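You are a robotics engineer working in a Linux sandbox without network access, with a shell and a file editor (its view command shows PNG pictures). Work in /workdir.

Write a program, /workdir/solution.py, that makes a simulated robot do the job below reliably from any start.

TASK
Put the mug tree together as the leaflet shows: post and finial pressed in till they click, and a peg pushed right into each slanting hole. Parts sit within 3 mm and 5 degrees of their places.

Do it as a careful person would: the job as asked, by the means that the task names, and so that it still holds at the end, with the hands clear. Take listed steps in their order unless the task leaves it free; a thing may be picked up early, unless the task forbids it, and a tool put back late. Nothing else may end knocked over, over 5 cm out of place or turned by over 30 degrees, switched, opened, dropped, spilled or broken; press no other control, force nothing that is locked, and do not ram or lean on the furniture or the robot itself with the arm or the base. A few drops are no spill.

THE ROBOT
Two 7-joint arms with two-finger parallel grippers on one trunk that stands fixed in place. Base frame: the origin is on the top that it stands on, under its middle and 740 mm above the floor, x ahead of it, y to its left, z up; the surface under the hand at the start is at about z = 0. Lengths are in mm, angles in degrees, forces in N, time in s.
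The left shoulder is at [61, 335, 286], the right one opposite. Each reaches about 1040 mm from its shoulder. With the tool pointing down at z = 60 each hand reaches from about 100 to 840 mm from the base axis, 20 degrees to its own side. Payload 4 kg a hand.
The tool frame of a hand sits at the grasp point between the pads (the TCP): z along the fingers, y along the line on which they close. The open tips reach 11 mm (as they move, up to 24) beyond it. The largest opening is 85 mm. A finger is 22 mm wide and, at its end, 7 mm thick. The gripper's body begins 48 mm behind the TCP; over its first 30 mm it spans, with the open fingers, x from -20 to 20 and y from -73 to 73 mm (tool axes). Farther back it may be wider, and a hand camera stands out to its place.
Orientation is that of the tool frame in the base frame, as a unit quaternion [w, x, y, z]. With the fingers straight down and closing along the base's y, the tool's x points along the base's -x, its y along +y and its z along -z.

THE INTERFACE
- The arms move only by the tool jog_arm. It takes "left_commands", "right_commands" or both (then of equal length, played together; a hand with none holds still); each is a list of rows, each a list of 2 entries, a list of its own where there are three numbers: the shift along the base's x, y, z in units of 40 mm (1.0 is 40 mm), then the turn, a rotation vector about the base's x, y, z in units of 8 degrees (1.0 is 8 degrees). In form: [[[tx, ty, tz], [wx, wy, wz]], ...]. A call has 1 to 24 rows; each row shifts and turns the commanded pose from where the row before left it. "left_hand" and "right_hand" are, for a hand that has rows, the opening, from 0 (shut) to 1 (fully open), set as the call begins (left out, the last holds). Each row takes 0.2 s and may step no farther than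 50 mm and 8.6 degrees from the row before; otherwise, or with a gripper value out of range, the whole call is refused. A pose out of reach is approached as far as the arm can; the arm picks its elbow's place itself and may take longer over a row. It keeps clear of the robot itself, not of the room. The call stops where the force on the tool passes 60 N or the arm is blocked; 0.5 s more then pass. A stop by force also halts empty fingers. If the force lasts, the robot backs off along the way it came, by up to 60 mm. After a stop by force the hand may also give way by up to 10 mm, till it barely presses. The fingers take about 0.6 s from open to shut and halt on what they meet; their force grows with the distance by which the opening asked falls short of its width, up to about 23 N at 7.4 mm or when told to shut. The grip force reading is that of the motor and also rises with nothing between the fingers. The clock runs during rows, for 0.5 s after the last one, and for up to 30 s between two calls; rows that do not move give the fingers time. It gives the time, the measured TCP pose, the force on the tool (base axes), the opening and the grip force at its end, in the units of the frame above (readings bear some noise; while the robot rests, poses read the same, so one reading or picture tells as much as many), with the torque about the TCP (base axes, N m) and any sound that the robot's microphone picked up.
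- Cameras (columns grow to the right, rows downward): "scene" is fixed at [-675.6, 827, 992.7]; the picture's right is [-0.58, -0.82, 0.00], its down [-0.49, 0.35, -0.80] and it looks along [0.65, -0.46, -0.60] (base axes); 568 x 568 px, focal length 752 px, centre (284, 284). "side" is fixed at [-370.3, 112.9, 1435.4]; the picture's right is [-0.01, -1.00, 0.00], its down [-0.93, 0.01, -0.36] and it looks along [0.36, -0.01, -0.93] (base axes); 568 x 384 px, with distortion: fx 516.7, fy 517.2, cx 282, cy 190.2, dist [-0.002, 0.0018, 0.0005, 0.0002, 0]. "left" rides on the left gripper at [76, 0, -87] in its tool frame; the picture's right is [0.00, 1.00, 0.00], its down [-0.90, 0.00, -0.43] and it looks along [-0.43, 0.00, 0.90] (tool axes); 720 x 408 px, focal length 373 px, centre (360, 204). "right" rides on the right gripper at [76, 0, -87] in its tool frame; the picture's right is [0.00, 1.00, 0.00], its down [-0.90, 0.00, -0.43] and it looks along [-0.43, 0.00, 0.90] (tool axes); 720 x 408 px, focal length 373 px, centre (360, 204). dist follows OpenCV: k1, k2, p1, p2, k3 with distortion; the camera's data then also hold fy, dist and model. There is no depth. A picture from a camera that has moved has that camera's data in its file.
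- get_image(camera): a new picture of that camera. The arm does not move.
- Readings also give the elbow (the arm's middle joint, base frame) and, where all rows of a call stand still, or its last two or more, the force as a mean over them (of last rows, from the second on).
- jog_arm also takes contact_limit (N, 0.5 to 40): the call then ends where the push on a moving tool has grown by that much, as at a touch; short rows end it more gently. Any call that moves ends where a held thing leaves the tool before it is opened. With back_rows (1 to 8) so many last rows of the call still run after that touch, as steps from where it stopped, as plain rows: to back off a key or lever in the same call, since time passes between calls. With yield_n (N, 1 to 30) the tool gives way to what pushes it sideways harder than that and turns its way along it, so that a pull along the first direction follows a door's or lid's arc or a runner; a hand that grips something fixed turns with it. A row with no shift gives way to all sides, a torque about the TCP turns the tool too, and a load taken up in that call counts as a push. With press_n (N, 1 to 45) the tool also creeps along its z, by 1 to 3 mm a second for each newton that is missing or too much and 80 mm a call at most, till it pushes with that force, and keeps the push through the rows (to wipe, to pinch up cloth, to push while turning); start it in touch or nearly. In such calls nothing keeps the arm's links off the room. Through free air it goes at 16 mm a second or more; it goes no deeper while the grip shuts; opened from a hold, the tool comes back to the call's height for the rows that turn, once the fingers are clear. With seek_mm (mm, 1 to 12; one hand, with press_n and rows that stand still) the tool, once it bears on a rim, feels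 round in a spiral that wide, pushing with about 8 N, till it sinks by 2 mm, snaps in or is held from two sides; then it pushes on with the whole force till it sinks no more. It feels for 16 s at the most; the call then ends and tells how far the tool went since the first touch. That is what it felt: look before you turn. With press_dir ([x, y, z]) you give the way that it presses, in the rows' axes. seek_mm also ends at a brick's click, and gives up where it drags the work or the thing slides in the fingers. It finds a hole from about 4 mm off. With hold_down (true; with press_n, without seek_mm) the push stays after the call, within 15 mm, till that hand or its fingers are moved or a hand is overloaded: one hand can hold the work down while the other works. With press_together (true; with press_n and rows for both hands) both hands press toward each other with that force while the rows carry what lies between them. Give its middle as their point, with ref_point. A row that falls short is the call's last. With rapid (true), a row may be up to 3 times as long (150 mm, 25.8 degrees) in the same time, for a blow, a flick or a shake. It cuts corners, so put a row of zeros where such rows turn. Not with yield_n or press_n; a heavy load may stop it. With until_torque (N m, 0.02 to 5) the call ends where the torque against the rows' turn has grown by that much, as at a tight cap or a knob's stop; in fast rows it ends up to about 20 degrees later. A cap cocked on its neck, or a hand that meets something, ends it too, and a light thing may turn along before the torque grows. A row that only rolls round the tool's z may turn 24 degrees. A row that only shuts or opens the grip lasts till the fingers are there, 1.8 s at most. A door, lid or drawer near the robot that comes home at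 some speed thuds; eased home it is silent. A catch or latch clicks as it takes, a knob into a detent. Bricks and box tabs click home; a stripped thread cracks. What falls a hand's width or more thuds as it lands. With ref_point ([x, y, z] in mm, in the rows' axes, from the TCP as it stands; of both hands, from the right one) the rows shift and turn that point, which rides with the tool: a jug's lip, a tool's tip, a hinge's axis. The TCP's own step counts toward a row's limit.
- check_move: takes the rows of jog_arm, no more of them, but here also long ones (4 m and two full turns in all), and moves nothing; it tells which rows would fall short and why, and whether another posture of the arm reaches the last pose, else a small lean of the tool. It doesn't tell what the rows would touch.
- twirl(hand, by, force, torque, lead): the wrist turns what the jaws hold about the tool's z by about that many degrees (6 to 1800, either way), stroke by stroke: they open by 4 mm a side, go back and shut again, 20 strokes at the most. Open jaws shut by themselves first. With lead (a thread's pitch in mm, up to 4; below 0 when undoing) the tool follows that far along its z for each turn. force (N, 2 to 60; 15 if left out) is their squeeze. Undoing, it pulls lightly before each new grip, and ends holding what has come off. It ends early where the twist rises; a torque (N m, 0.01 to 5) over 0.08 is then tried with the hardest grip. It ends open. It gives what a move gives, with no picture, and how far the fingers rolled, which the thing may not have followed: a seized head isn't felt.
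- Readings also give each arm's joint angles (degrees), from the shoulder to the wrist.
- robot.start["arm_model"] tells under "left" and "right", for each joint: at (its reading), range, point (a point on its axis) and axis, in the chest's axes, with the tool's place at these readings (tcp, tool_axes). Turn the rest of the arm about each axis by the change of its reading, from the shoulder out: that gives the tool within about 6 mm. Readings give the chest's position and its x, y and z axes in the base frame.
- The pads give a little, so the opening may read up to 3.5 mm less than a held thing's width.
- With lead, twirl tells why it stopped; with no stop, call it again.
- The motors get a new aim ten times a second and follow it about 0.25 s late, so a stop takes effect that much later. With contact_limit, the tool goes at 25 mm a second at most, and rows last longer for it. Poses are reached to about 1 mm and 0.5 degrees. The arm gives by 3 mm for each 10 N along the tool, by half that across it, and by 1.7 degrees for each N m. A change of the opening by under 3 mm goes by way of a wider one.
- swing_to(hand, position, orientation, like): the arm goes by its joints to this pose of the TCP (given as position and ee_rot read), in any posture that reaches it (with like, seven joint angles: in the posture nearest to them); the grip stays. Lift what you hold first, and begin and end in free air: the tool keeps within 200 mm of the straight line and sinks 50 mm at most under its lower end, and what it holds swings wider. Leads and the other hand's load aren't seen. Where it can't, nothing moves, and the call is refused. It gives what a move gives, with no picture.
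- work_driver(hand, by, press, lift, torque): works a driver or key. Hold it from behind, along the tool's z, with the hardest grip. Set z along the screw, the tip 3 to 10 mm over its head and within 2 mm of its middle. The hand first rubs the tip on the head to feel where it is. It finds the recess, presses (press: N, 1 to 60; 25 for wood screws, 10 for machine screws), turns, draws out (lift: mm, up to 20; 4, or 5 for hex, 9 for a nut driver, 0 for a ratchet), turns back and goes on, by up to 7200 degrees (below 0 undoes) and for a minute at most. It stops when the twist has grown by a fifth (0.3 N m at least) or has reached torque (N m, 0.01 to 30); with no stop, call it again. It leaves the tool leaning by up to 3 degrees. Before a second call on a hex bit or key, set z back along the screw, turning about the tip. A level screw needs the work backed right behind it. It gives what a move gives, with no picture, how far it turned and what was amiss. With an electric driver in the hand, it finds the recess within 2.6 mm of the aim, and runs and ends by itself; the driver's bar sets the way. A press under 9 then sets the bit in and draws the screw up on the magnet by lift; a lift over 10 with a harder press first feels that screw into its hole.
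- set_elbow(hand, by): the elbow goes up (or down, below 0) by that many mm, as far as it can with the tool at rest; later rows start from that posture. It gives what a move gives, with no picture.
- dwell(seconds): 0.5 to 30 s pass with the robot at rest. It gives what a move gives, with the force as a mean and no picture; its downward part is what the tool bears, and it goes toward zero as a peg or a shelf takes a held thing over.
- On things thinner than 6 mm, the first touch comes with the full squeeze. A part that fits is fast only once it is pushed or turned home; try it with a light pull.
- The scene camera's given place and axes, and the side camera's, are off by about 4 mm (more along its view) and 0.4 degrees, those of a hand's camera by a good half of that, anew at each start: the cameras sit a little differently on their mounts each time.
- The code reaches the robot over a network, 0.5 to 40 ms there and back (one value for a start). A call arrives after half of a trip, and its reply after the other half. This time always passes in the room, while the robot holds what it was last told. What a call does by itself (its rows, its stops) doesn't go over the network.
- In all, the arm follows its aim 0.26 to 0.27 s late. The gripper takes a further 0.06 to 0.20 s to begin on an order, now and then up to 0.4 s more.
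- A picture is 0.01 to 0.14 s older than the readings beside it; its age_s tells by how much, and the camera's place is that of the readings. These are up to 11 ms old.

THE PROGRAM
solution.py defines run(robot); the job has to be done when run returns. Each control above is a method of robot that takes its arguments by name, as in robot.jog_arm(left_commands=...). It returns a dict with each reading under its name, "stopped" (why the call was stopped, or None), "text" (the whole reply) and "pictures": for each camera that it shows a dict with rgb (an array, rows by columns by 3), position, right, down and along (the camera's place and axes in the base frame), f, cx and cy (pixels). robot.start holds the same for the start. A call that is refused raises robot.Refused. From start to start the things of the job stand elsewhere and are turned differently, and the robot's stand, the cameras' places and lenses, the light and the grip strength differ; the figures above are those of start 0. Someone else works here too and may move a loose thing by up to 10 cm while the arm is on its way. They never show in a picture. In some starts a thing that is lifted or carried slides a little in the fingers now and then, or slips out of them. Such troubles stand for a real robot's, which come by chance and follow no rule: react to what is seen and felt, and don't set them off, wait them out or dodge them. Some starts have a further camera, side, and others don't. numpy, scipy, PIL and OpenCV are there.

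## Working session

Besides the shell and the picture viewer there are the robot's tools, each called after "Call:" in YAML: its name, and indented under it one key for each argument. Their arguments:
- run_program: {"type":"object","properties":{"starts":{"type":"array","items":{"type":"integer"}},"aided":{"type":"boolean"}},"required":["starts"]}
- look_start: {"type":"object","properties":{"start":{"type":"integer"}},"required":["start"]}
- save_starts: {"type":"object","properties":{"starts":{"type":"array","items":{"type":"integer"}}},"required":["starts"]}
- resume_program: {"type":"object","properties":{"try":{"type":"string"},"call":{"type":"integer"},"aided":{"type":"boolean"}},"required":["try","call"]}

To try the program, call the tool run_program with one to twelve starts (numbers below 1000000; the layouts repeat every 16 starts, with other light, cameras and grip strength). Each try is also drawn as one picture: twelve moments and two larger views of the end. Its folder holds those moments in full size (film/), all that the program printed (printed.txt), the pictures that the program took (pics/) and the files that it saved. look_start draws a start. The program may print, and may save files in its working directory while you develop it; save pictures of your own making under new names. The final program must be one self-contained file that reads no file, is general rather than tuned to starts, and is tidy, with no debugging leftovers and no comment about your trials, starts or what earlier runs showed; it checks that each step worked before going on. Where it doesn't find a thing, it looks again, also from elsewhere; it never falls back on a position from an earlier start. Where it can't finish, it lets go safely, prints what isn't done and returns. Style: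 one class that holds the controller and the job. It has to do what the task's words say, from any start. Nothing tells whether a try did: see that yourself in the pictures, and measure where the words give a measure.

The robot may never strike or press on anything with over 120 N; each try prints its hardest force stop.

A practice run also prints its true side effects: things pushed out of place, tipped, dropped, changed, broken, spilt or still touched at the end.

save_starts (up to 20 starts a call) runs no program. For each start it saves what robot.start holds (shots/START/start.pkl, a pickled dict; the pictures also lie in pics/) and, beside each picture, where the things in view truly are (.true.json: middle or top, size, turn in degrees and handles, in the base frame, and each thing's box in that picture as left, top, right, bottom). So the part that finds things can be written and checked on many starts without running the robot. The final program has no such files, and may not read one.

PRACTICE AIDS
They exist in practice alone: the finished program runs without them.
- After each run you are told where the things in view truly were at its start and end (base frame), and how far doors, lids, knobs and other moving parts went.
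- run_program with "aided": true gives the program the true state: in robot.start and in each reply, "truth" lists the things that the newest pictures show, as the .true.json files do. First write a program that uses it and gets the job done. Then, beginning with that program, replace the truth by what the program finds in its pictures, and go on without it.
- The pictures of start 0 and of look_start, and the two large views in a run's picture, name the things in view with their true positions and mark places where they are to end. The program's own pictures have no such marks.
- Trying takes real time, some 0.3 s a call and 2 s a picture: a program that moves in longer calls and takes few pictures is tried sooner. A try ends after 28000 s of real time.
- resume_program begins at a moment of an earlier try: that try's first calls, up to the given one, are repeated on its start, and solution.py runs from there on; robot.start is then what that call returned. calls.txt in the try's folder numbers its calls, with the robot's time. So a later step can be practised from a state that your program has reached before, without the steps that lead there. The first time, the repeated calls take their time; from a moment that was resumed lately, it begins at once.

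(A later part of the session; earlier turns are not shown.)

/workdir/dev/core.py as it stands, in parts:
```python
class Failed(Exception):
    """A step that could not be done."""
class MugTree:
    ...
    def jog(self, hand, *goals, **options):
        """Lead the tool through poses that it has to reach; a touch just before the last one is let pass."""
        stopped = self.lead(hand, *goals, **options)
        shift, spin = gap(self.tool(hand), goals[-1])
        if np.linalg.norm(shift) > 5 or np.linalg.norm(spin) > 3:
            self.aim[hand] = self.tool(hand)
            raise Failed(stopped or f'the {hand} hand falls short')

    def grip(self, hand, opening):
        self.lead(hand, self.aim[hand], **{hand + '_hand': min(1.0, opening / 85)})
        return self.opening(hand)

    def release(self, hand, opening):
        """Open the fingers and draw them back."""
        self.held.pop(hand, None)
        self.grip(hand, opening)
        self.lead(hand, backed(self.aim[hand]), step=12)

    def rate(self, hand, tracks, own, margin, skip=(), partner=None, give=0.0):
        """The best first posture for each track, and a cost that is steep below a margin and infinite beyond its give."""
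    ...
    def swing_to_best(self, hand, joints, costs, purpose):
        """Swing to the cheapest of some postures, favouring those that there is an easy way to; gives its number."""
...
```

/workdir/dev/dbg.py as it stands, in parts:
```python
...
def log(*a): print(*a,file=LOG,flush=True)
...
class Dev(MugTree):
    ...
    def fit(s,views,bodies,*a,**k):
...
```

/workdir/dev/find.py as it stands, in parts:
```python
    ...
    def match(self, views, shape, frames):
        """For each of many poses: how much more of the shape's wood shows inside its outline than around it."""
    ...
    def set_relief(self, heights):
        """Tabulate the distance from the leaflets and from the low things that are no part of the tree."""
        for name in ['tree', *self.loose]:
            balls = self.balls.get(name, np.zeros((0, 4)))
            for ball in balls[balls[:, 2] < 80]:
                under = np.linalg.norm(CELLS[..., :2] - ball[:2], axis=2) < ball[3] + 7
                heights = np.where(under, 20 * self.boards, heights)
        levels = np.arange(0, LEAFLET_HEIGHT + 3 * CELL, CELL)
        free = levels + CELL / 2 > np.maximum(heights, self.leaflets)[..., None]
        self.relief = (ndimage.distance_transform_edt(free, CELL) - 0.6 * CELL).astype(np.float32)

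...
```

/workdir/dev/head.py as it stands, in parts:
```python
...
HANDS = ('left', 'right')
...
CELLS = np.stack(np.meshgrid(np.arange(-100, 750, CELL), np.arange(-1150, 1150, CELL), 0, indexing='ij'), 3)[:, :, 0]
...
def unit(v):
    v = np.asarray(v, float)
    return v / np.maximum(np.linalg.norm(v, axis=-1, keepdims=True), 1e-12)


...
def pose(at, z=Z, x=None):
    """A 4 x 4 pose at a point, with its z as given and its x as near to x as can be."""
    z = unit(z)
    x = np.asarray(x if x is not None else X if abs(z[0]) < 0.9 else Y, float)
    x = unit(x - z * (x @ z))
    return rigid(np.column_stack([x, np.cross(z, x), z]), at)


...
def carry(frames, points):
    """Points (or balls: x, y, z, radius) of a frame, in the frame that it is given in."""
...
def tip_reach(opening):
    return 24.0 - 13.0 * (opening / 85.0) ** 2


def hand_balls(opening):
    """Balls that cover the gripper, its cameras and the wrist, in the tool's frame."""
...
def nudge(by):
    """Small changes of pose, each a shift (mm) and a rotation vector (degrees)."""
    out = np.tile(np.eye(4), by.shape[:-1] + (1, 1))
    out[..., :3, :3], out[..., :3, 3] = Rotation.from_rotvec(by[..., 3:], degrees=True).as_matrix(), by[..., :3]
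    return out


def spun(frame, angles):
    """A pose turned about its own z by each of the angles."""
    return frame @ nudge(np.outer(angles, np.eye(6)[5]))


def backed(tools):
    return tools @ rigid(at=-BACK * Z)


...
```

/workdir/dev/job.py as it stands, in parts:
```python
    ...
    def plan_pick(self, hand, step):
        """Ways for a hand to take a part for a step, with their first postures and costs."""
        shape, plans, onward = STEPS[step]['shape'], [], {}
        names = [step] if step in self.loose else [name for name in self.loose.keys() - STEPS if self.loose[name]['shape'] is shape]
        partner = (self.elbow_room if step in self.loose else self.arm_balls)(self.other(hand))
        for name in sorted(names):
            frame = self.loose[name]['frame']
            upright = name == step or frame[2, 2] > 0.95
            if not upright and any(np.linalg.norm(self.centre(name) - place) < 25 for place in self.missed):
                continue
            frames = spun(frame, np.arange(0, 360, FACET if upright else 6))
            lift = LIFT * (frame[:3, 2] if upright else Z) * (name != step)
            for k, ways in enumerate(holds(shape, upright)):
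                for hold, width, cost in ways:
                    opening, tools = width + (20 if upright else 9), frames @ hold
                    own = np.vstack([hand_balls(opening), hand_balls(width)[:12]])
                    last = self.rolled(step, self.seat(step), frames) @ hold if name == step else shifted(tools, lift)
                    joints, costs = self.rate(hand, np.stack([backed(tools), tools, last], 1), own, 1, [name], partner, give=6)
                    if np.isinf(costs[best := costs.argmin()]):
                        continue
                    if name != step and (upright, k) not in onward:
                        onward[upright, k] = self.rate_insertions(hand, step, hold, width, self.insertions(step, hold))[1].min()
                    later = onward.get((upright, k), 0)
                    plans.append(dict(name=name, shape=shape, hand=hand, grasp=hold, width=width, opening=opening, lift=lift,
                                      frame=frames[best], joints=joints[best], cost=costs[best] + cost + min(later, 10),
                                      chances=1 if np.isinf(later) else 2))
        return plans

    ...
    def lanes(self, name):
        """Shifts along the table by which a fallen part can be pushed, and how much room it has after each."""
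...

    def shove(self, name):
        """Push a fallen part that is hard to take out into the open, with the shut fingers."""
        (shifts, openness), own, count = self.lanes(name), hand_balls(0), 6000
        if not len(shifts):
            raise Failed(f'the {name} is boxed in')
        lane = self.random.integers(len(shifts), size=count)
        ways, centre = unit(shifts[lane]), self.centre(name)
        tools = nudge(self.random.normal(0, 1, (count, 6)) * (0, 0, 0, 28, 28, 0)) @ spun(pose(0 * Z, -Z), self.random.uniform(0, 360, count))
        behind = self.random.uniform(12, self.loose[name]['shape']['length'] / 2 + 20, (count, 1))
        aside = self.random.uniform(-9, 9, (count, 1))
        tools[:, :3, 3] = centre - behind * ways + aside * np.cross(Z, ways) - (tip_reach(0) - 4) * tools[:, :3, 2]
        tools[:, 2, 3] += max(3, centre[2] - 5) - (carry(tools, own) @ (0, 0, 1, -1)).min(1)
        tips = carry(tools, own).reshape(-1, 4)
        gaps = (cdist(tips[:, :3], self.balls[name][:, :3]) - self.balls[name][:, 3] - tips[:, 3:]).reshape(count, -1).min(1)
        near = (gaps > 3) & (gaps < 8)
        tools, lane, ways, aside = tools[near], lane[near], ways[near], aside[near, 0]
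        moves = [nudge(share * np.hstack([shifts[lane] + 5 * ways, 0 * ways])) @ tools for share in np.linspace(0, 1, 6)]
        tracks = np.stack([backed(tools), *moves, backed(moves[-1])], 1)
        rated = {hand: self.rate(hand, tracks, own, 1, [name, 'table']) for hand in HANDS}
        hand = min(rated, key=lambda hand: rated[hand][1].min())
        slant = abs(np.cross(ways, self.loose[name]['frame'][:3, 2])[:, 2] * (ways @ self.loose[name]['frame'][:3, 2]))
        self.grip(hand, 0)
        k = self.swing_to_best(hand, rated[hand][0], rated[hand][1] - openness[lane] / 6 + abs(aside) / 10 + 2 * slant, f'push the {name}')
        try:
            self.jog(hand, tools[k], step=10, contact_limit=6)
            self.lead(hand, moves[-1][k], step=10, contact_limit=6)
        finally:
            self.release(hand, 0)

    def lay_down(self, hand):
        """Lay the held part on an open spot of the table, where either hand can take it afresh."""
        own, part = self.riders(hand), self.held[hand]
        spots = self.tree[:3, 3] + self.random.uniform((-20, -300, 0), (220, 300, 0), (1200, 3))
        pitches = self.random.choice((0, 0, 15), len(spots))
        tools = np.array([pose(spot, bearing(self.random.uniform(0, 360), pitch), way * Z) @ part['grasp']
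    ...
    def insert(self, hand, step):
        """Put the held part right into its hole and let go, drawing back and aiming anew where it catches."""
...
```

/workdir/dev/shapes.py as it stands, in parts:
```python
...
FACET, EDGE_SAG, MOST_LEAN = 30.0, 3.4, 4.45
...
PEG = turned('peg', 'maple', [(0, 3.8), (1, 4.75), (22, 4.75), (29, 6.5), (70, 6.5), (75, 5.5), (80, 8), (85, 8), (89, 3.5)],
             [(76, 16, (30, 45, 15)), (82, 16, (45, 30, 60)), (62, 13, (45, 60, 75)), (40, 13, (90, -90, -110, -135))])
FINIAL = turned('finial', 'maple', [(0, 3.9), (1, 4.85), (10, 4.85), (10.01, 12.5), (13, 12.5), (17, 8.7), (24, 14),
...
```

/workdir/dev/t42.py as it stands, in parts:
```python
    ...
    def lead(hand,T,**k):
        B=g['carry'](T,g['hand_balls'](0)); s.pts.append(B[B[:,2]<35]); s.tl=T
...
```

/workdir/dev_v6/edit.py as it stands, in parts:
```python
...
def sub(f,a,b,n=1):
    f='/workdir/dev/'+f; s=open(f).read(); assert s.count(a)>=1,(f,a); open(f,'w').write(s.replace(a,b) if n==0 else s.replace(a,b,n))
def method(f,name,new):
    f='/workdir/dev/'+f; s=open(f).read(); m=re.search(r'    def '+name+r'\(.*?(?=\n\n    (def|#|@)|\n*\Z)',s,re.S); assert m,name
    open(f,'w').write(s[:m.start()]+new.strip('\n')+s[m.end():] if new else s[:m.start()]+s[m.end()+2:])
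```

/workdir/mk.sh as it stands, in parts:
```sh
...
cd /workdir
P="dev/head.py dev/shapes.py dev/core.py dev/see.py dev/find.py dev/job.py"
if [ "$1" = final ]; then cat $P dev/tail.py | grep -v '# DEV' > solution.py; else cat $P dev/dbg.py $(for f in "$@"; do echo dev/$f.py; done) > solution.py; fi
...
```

View /tmp/a.png

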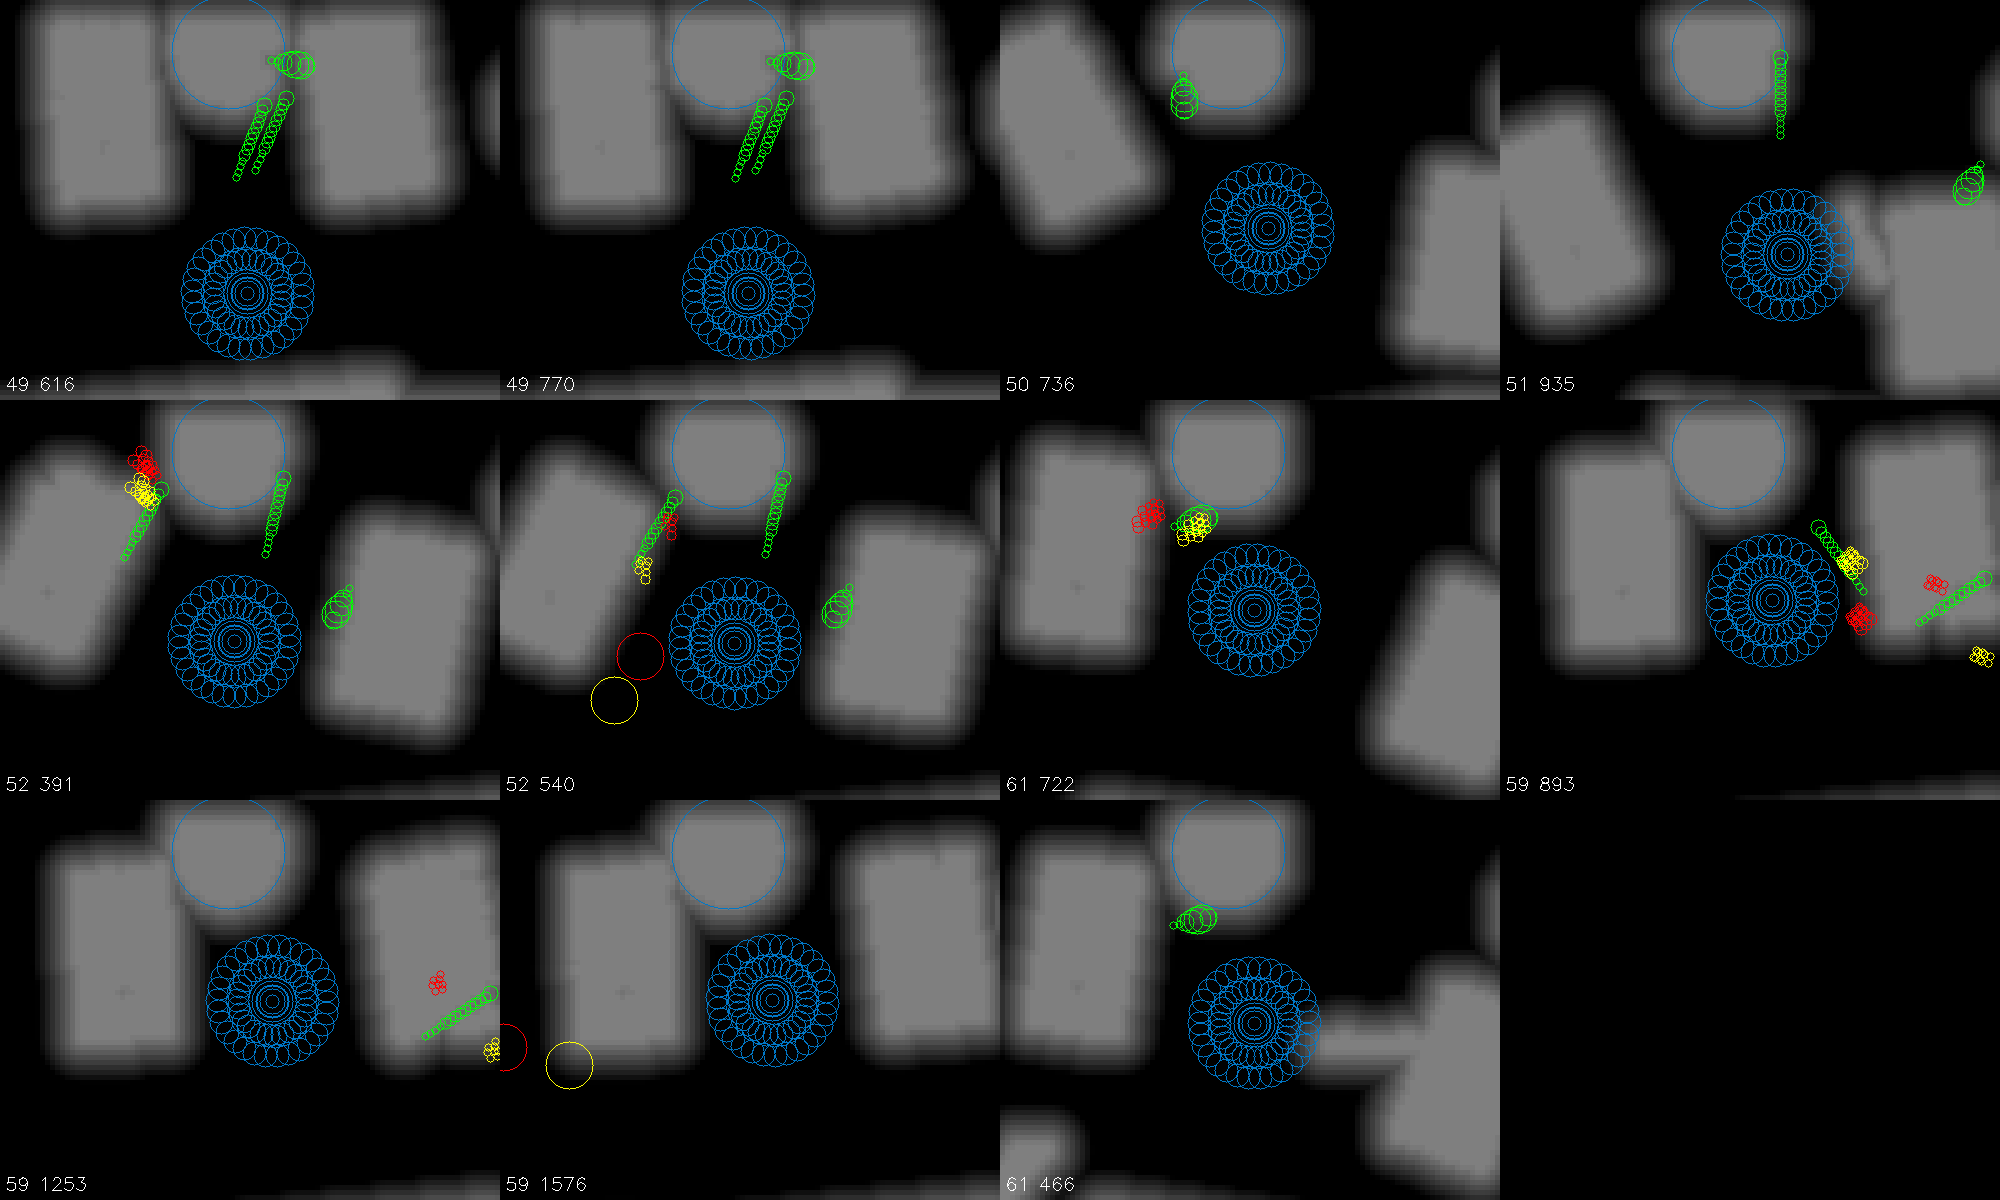

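```bash
cd /workdir; show(){ sed -n "$(( $2 - $3 )),$(( $2 ))p" runs/036_start$1/log.txt | cut -c1-190 | sed 's/ q \[.*\]  *\(\[.stopped\)/ \1/; s/ q \[[^]]*\]//' | grep -v swing ; echo; }; show 59 1425 9; show 59 1548 9; show 59 1620 9; show 59 1692 10;  show 59 1867 10; show 59 1940 10; show 59 2013 9; show 59 2093 10; show 54 618 10; python3 - <<'E'
import cv2,numpy as np,re
L=open('/workdir/runs/036_start59/log.txt').read().split('\n'); ims=[]
for k in (1425,1548,1692,1867,1940,2013):
    n=[int(re.match(r'  fit(\d+)',l)[1]) for l in L[:k] if l.startswith('  fit')][-1]; ims.append(cv2.imread(f'/workdir/runs/036_start59/fit{n:03d}.jpg'))
cv2.imwrite('/tmp/a.png',np.vstack([np.hstack(ims[i:i+2]) for i in (0,2,4)]))
E
```

```text
    1154 jog_a l left_hand=0.26 t=2605.9 [320.2, 403.8, 429.5] F [-0.1, -0.2, 1.1] o 22.6  
  best left take the upper peg 2 [ 8.95 10.1  10.37] 27 27
  fit154 [1159] peg [192.4 200.8  24.1] el 1.2 az 125.6 yaw 34.5 share 1.00/139 d [ 0.05  0.09 -0.31 -0.06 -0.04  0.37] err [ 0.5 -0.1  0. ] 88 33.0
    1160 jog_a l left_hand=0.26 t=2620.7 [193.6, 292.5, 74.5] F [-1.3, 0.3, -0.1] o 22.6  
    1161 jog_a l contact_limit=8.00 t=2623.5 [173.7, 264.1, 46.0] F [-0.1, 0.7, 2.9] o 22.6 ["stopped in row 6 (left hand): the force on the tool changed by
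    1162 jog_a l left_hand=0.26 t=2624.2 [174.8, 264.7, 45.7] F [-1.0, -0.6, 1.9] o 22.6  
    1163 jog_a l t=2625.8 [198.2, 298.5, 82.5] F [0.1, 0.0, 0.9] o 22.6  

> fetch upper peg 2 call 1253 t=2810.9
    1254 jog_a l left_hand=0.26 t=2818.2 [319.7, 404.7, 430.0] F [0.3, 0.1, 0.4] o 21.7  
  best left take the upper peg 2 [ 8.55  9.92 10.24] 26 26
  fit166 [1258] peg [186.  194.3  23.7] el 1.6 az 123.3 yaw 31.9 share 0.87/139 d [ 0.11  0.1  -0.58 -0.15 -0.1  -0.11] err [ 0.5  0.5 -0. ] 88 32.0
    1259 jog_a l left_hand=0.26 t=2824.9 [190.9, 285.3, 75.2] F [0.4, -0.2, -0.8] o 21.9  
    1260 jog_a l contact_limit=8.00 t=2827.7 [168.4, 256.4, 44.9] F [-0.5, -1.1, 2.3] o 21.9 ["stopped in row 6 (left hand): the force on the tool changed b
    1261 jog_a l left_hand=0.26 t=2828.4 [168.7, 257.0, 44.4] F [-0.4, -1.5, 2.3] o 21.9  
    1262 jog_a l t=2830.0 [193.9, 290.6, 80.4] F [-0.1, -0.2, 0.1] o 21.9  

  effort [1.]
> fetch upper peg 2 call 1314 t=2952.5
    1315 jog_a l left_hand=0.26 t=2969.9 [320.1, 403.7, 429.7] F [0.1, 0.2, 0.1] o 21.9  
  best left take the upper peg 2 [ 9.28 10.74 11.99] 23 23
  fit170 [1318] peg [180.  188.9  23.7] el 1.3 az 121.8 yaw 30.6 share 1.00/137 d [ 1.01  0.18 -0.2   0.   -0.    0.19] err [ 1.5  0.7 -0.3] 88 31.0
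    1319 jog_a l left_hand=0.26 t=2975.1 [187.5, 278.9, 74.5] F [0.7, -0.9, 0.7] o 21.9  
    1320 jog_a l contact_limit=8.00 t=2978.0 [163.0, 250.5, 45.2] F [-0.4, 0.1, 1.9] o 22.1 ["stopped in row 6 (left hand): the force on the tool changed by
    1321 jog_a l left_hand=0.26 t=2978.7 [164.0, 251.0, 44.5] F [-1.2, 0.6, 2.3] o 22.1  
    1322 jog_a l t=2980.2 [189.2, 282.8, 79.3] F [0.7, 0.4, 0.3] o 21.9  

    1372 jog_a r right_hand=0.26 t=3105.8 [320.0, -315.8, 429.5] F [0.3, 0.8, -0.4] o 21.5  
  best right take the upper peg 2 [ 8.47  9.9  10.91] 20 20
  fit174 [1377] peg [170.5 180.7  23.4] el 1.7 az 120.0 yaw -148.1 share 0.87/139 d [ 0.48 -0.66 -0.28 -0.12 -0.07 -0.09] err [ 1.2  0.2 -0.3] 88 30.0
    1378 jog_a r right_hand=0.26 t=3119.9 [91.4, 220.1, 79.7] F [0.4, 0.5, -0.2] o 21.5  
    1379 jog_a r contact_limit=8.00 t=3122.6 [128.4, 225.8, 43.7] F [-2.1, -1.6, 4.8] o 22.9  
    1380 jog_a r right_hand=0.00 t=3123.5 [129.1, 226.9, 47.4] F [-1.5, -2.4, 10.4] o 0.0  
    1381 jog_a r right_hand=0.26 t=3125.3 [129.3, 226.7, 47.9] F [0.3, 0.1, 0.1] o 21.5  
    1382 jog_a r t=3126.9 [90.3, 219.6, 79.8] F [0.5, 0.2, 0.1] o 22.1  

> carry_out finial call 1515 t=3440.8
> fetch finial call 1515 t=3440.8
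    1516 jog_a l left_hand=0.44 t=3448.0 [320.1, 404.9, 430.1] F [0.7, -0.2, -0.3] o 37.2  
  best left take the finial [10.29 10.53 12.22] 14 14
  fit191 [1519] finial [  80.3 -230.8   12.9] el 4.6 az -103.5 yaw 171.5 share 0.75/76 d [ 0.84 -0.75 -0.16 -0.22  0.05  0.04] err [ 1.8 -0.6  0.8] 84 170.0
    1520 jog_a l left_hand=0.44 t=3454.8 [127.5, -268.0, 74.6] F [0.5, 0.1, -0.9] o 37.2  
    1521 jog_a l contact_limit=8.00 t=3457.6 [90.3, -263.1, 34.3] F [0.7, 0.8, 0.6] o 37.2  
    1522 jog_a l left_hand=0.00 t=3458.7 [92.3, -264.3, 39.8] F [2.3, 0.3, 7.3] o 0.0  
    1523 jog_a l left_hand=0.44 t=3460.3 [92.3, -264.3, 39.8] F [-0.3, -0.1, -0.2] o 37.1  
    1524 jog_a l t=3461.8 [126.6, -267.5, 74.6] F [-0.1, 0.9, -0.1] o 37.1  

    1577 jog_a l left_hand=0.44 t=3591.3 [320.0, 404.6, 429.8] F [-0.2, -0.3, -0.4] o 36.6  
  best left take the finial [ 9.79 10.04 10.25] 14 14
  fit195 [1582] finial [  70.8 -228.1   11.6] el 5.1 az -104.4 yaw 158.6 share 0.94/93 d [-1.01  0.25  0.18 -0.61  0.16  0.19] err [-0.1  0.2 -0.3] 84 173.0
    1583 jog_a l left_hand=0.44 t=3602.2 [19.2, -239.9, 80.0] F [1.3, 0.3, -0.1] o 36.6  
    1584 jog_a l contact_limit=8.00 t=3605.0 [49.3, -251.6, 35.3] F [0.7, -0.1, 0.1] o 36.6  
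    1585 jog_a l left_hand=0.00 t=3606.1 [46.4, -253.6, 43.7] F [-4.0, 0.8, 11.2] o 0.3  
    1586 jog_a l left_hand=0.44 t=3607.8 [46.4, -253.6, 43.8] F [-1.0, 0.3, 0.1] o 36.9  
    1587 jog_a l t=3609.3 [18.1, -239.7, 81.6] F [0.1, -0.2, 0.5] o 36.9  

> fetch finial call 1641 t=3733.6
    1642 jog_a r right_hand=0.44 t=3743.9 [319.6, -315.5, 430.1] F [0.7, -0.5, -1.0] o 37.7  
  best right take the finial [14.41 14.71 15.4 ] 9 9
  fit199 [1646] finial [  80.7 -230.9   14.8] el -4.6 az -102.4 yaw -8.3 share 0.81/69 d [ 2.49  1.77 -0.39 -0.24  0.05 -0.33] err [ 2.7  1.2 -1. ] 94 166.0
    1647 jog_a r right_hand=0.44 t=3756.3 [14.8, -252.0, 66.7] F [0.6, -0.3, 0.0] o 37.7  
    1648 jog_a r contact_limit=8.00 t=3759.2 [49.7, -257.7, 34.2] F [0.4, -0.8, 1.9] o 37.2 ["stopped in row 6 (right hand): the force on the tool chang
    1649 jog_a r right_hand=0.44 t=3759.9 [49.6, -257.7, 34.2] F [0.4, -0.6, 1.5] o 37.2  
    1650 jog_a r t=3761.5 [10.5, -252.2, 72.1] F [0.4, -0.2, 0.9] o 37.8  

  fit203 [1714] finial [  78.9 -232.    16. ] el -4.2 az -101.8 yaw 172.0 share 0.89/94 d [ 0.6   0.4   0.37 -0.79  0.17  0.53] err [1.1 0.1 0.2] 94 166.0
    1715 jog_a r right_hand=0.44 t=3935.8 [12.7, -253.5, 67.3] F [-0.8, -0.4, -0.8] o 36.9  
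    1716 jog_a r contact_limit=8.00 t=3938.8 [51.8, -258.4, 33.8] F [0.8, -1.6, 1.7] o 36.9 ["stopped in row 6 (right hand): the force on the tool chang
    1717 jog_a r t=3939.6 [50.8, -257.7, 34.8] F [0.4, -0.7, 0.4] o 36.9  
    1718 jog_a r right_hand=0.00 t=3940.7 [51.0, -257.6, 34.5] F [-0.1, -0.5, -0.5] o 0.1  
    1719 jog_a r right_hand=0.44 t=3941.8 [51.0, -257.6, 34.5] F [0.6, -0.6, 0.3] o 36.8  
    1720 jog_a r t=3943.4 [9.1, -252.4, 70.2] F [-0.1, 0.2, -0.4] o 36.8  

  best right take the upper peg 1 [7.5  7.96 8.23] 28 28
  fit74 [511] peg [173.6 125.2   9. ] el -1.7 az 140.1 yaw -137.7 share 0.44/131 d [ 3.32 -3.43  0.13 -0.13 -0.13  1.91] err [-23.6  19.7   0.7] 88 -138.0
    512 jog_a r right_hand=0.29 t=1128.0 [75.6, 187.9, 75.1] F [-0.6, -0.5, -1.2] o 25.3  
    513 jog_a r contact_limit=8.00 t=1130.7 [104.8, 176.5, 29.4] F [0.2, -0.2, 0.1] o 25.3  
    514 jog_a r right_hand=0.00 t=1131.7 [104.0, 177.4, 29.7] F [0.2, 0.2, -0.1] o 9.7  
    515 jog_a r right_hand=0.29 t=1132.6 [103.9, 177.3, 29.4] F [0.2, 0.6, -0.1] o 25.1  
    516 jog_a r t=1134.1 [74.1, 188.3, 75.9] F [-0.5, -0.1, 0.5] o 25.1  
```

View /tmp/a.png

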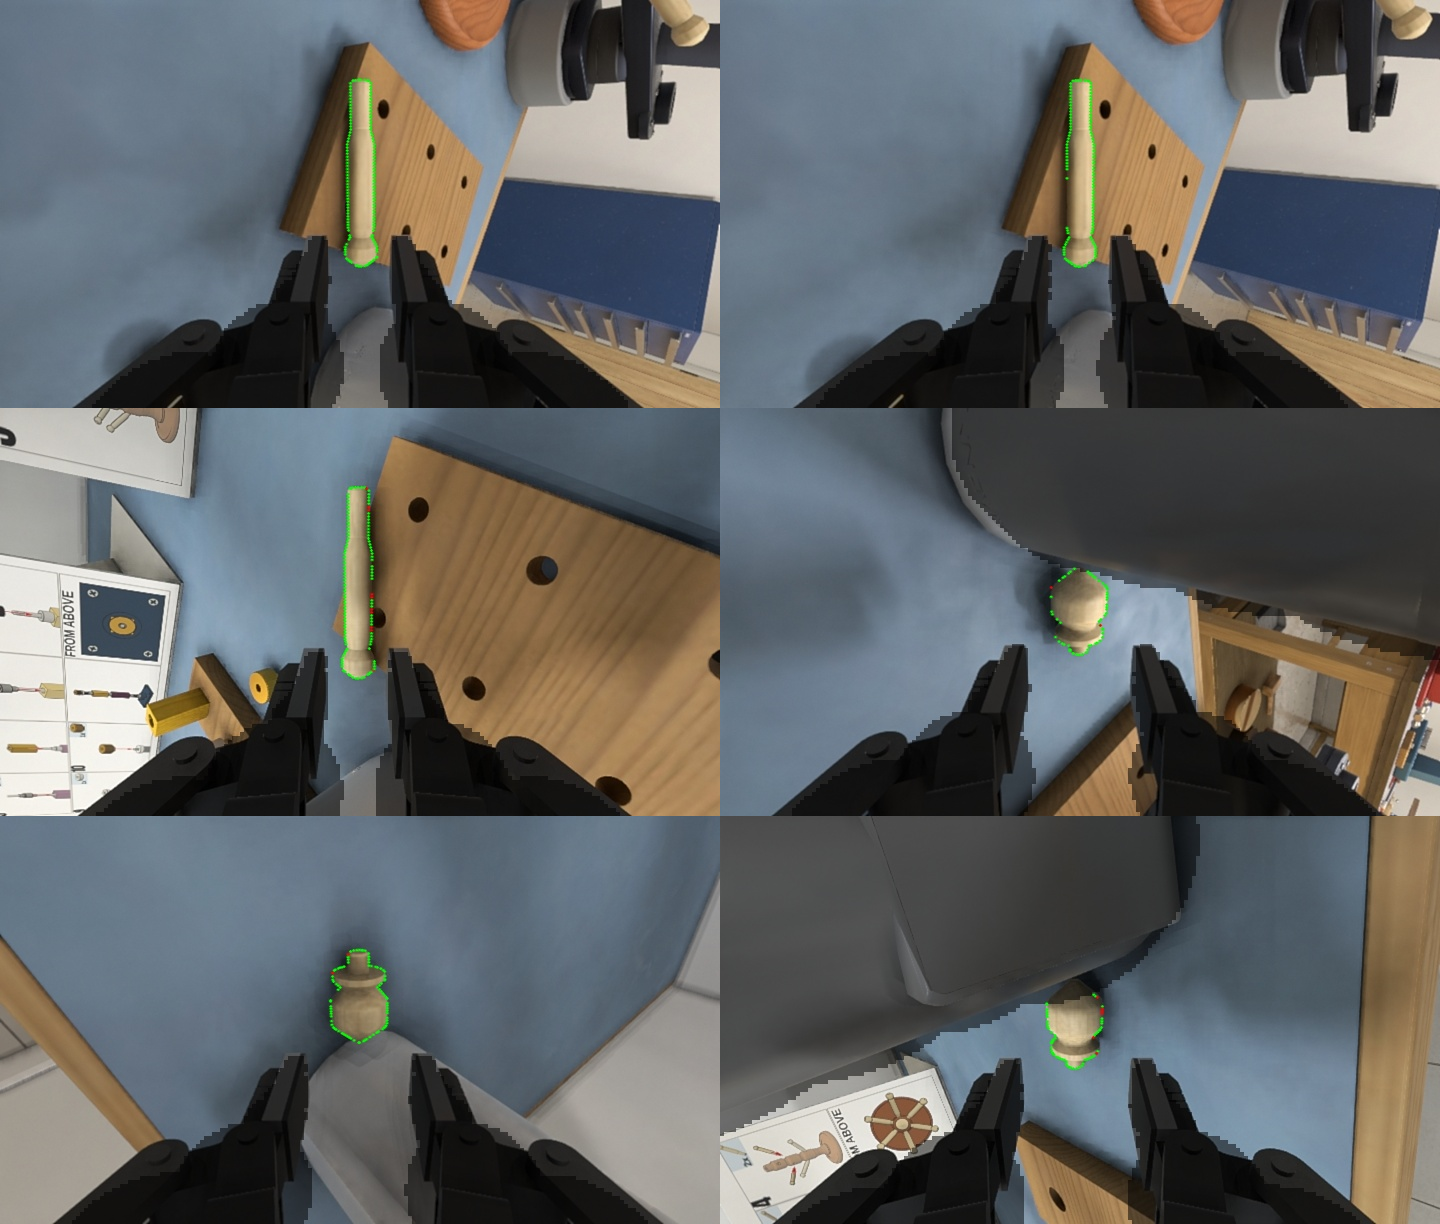

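```bash
cd /workdir; python3 - <<'E'
import sys
sys.path.insert(0,'/workdir/dev')
from edit import *
sub('shapes.py','(40, 13, (90, -90, -110, -135))]','(35, 13, (90, -90, -110, -135)),\n              (12, 9.5, (60, 90, -90, -110, -135))]')
sub('job.py','''            frames = spun(frame, np.arange(0, 360, FACET if upright else 6))
''','''            frames = spun(frame, np.arange(0, 360, FACET if upright else 5))
            frames = frames[upright | (abs(frames[:, 2, 1]) < 0.5)]
''')
sub('job.py','''                    if np.isinf(costs[best := costs.argmin()]):
''','''                    costs += cost + 8 * abs(frames[:, 2, 1]) * (not upright)
                    if np.isinf(costs[best := costs.argmin()]):
''')
sub('job.py',"cost=costs[best] + cost + min(later, 10),","cost=costs[best] + min(later, 10 if upright else 5),")
sub('find.py','''        for name in ['tree', *self.loose]:
            balls = self.balls.get(name, np.zeros((0, 4)))
            for ball in balls[balls[:, 2] < 80]:
                under = np.linalg.norm(CELLS[..., :2] - ball[:2], axis=2) < ball[3] + 7
                heights = np.where(under, 20 * self.boards, heights)
''','''        balls = np.vstack([*self.balls.values(), (20, 0, 0, 55)])
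        for x, y, _, radius in balls[balls[:, 2] < 80]:
            heights = np.where(np.hypot(CELLS[..., 0] - x, CELLS[..., 1] - y) < radius + 7, 20 * self.boards, heights)
''')
sub('find.py','"""Tabulate the distance from the leaflets and from the low things that are no part of the tree."""','"""Tabulate the distance from the leaflets and from the low things that are not known by their shapes."""')
method('job.py','shove','''
    def shove(self, name):
        """Push a fallen part that is hard to take out into the open, with the shut fingers."""
        (shifts, openness), own, count = self.lanes(name), hand_balls(0), 6000
        if not len(shifts):
            raise Failed(f'the {name} is boxed in')
        lane, aside = self.random.integers(len(shifts), size=count), self.random.uniform(-9, 9, (count, 1))
        ways, centre, balls = unit(shifts[lane]), self.centre(name), self.balls[name]
        tools = nudge(self.random.normal(0, 30, (count, 6)) * (0, 0, 0, 1, 1, 0))
        tools = tools @ spun(pose(0 * Z, -Z), self.random.uniform(0, 360, count))
        tools[:, :3, 3] = centre - 160 * ways + aside * np.cross(Z, ways) - (tip_reach(0) - 4) * tools[:, :3, 2]
        low = carry(tools, own) @ (0, 0, 1, -1)
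        tools[:, 2, 3] += max(3, centre[2] - 5) - low.min(1)
        for _ in range(8):
            tips = carry(tools, own[own[:, 2] > -20]).reshape(-1, 4)
            gaps = (cdist(tips[:, :3], balls[:, :3]) - balls[:, 3] - tips[:, 3:]).reshape(count, -1).min(1)
            tools[:, :3, 3] += (gaps[:, None] - 4) * ways
        moves = [nudge(share * np.hstack([shifts[lane] + 4 * ways, 0 * ways])) @ tools for share in np.linspace(0, 1, 6)]
        tracks = np.stack([backed(tools), *moves, backed(moves[-1])], 1)
        along = ways @ self.loose[name]['frame'][:3, 2]
        penalties = 4 * along ** 2 * (1 - along ** 2) + abs(aside[:, 0]) / 10 + tools[:, 2, 2] - openness[lane] / 6
        usable = np.flatnonzero((gaps < 6) & (own[low.argmin(1), 2] > 10))
        for chunk, hand in itertools.product(np.array_split(usable[np.argsort(penalties[usable])], 12), HANDS):
            joints, costs = self.rate(hand, tracks[chunk], own, 1, [name, 'table'])
            if np.isfinite(costs).any():
                self.grip(hand, 0)
                track = tracks[chunk[self.swing_to_best(hand, joints, costs + penalties[chunk], f'push the {name}')]]
                try:
                    self.jog(hand, track[1], step=10, contact_limit=6)
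                    return self.lead(hand, track[-2], step=10, contact_limit=6)
                finally:
                    self.release(hand, 0)
        raise Failed(f'the {name} is out of reach')
''')
E
cd dev; python3 t42.py
```

```text
49 616 upper peg 1 plans [(14.9, 'peg 2'), (15.0, 'peg 2'), (15.0, 'peg 2')] 2.1s
     peg 1 the peg 1 is out of reach
     peg 2 the peg 2 is out of reach
49 770 upper peg 1 plans [(14.0, 'peg 1'), (14.2, 'peg 1'), (14.2, 'peg 2')] 2.6s
     peg 1 the peg 1 is out of reach
     peg 2 the peg 2 is out of reach
50 736 finial plans [] 0.2s
     left push the finial 1 [5.47  inf  inf] 1 425
      tool z [-0.39  0.27 -0.88] 2.2s
51 935 upper peg 1 plans [(15.0, 'peg 0'), (15.2, 'peg 0'), (15.3, 'peg 0')] 1.5s
     right push the peg 0 [3.94 4.01 4.65] 3 421
      tool z [-0.23 -0.23 -0.94] 2.9s
     peg 2 the peg 2 is boxed in
52 391 upper peg 1 plans [(11.7, 'peg 0'), (12.6, 'peg 0'), (12.8, 'peg 0')] 3.4s
     left push the peg 0 [-1.27 -0.88   inf] 2 420
      tool z [ 0.07  0.21 -0.98] 0.9s
     right push the peg 1 [2.85 3.46 4.16] 3 421
      tool z [-0.42 -0.23 -0.88] 2.9s
52 540 upper peg 1 plans [(11.9, 'peg 1'), (12.8, 'peg 1'), (13.4, 'peg 1')] 2.9s
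     left push the peg 1 [-1.18 -0.97 -0.56] 5 422
      tool z [-0.46  0.29 -0.84] 1.0s
     right push the peg 3 [3.51 3.56 3.72] 3 428
      tool z [-0.4  -0.32 -0.86] 2.6s
61 722 finial plans [] 0.2s
     left push the finial 0 [3.33  inf  inf] 1 422
      tool z [-0.4   0.67 -0.62] 2.0s
59 893 upper peg 1 plans [(7.6, 'peg 0'), (7.8, 'peg 0'), (8.0, 'peg 0')] 5.5s
     left push the peg 0 [-2.24 -2.16 -2.15] 22 425
      tool z [-0.72 -0.3  -0.63] 1.8s
     left push the peg 2 [0.4 inf inf] 1 420
      tool z [-0.58 -0.32 -0.75] 0.9s
59 1253 upper peg 2 plans [(7.3, 'peg 1'), (7.4, 'peg 1'), (7.6, 'peg 1')] 3.3s
     left push the peg 1 [-3.05 -2.78 -2.69] 39 426
      tool z [-0.52  0.13 -0.85] 2.0s
59 1576 finial plans [(18.1, 'finial 0'), (18.1, 'finial 0'), (18.2, 'finial 0')] 0.7s
     left push the finial 0 [-1.64   inf   inf] 1 426
      tool z [ 0.6  -0.28 -0.75] 0.7s
61 466 upper peg 1 plans [] 0.0s
```

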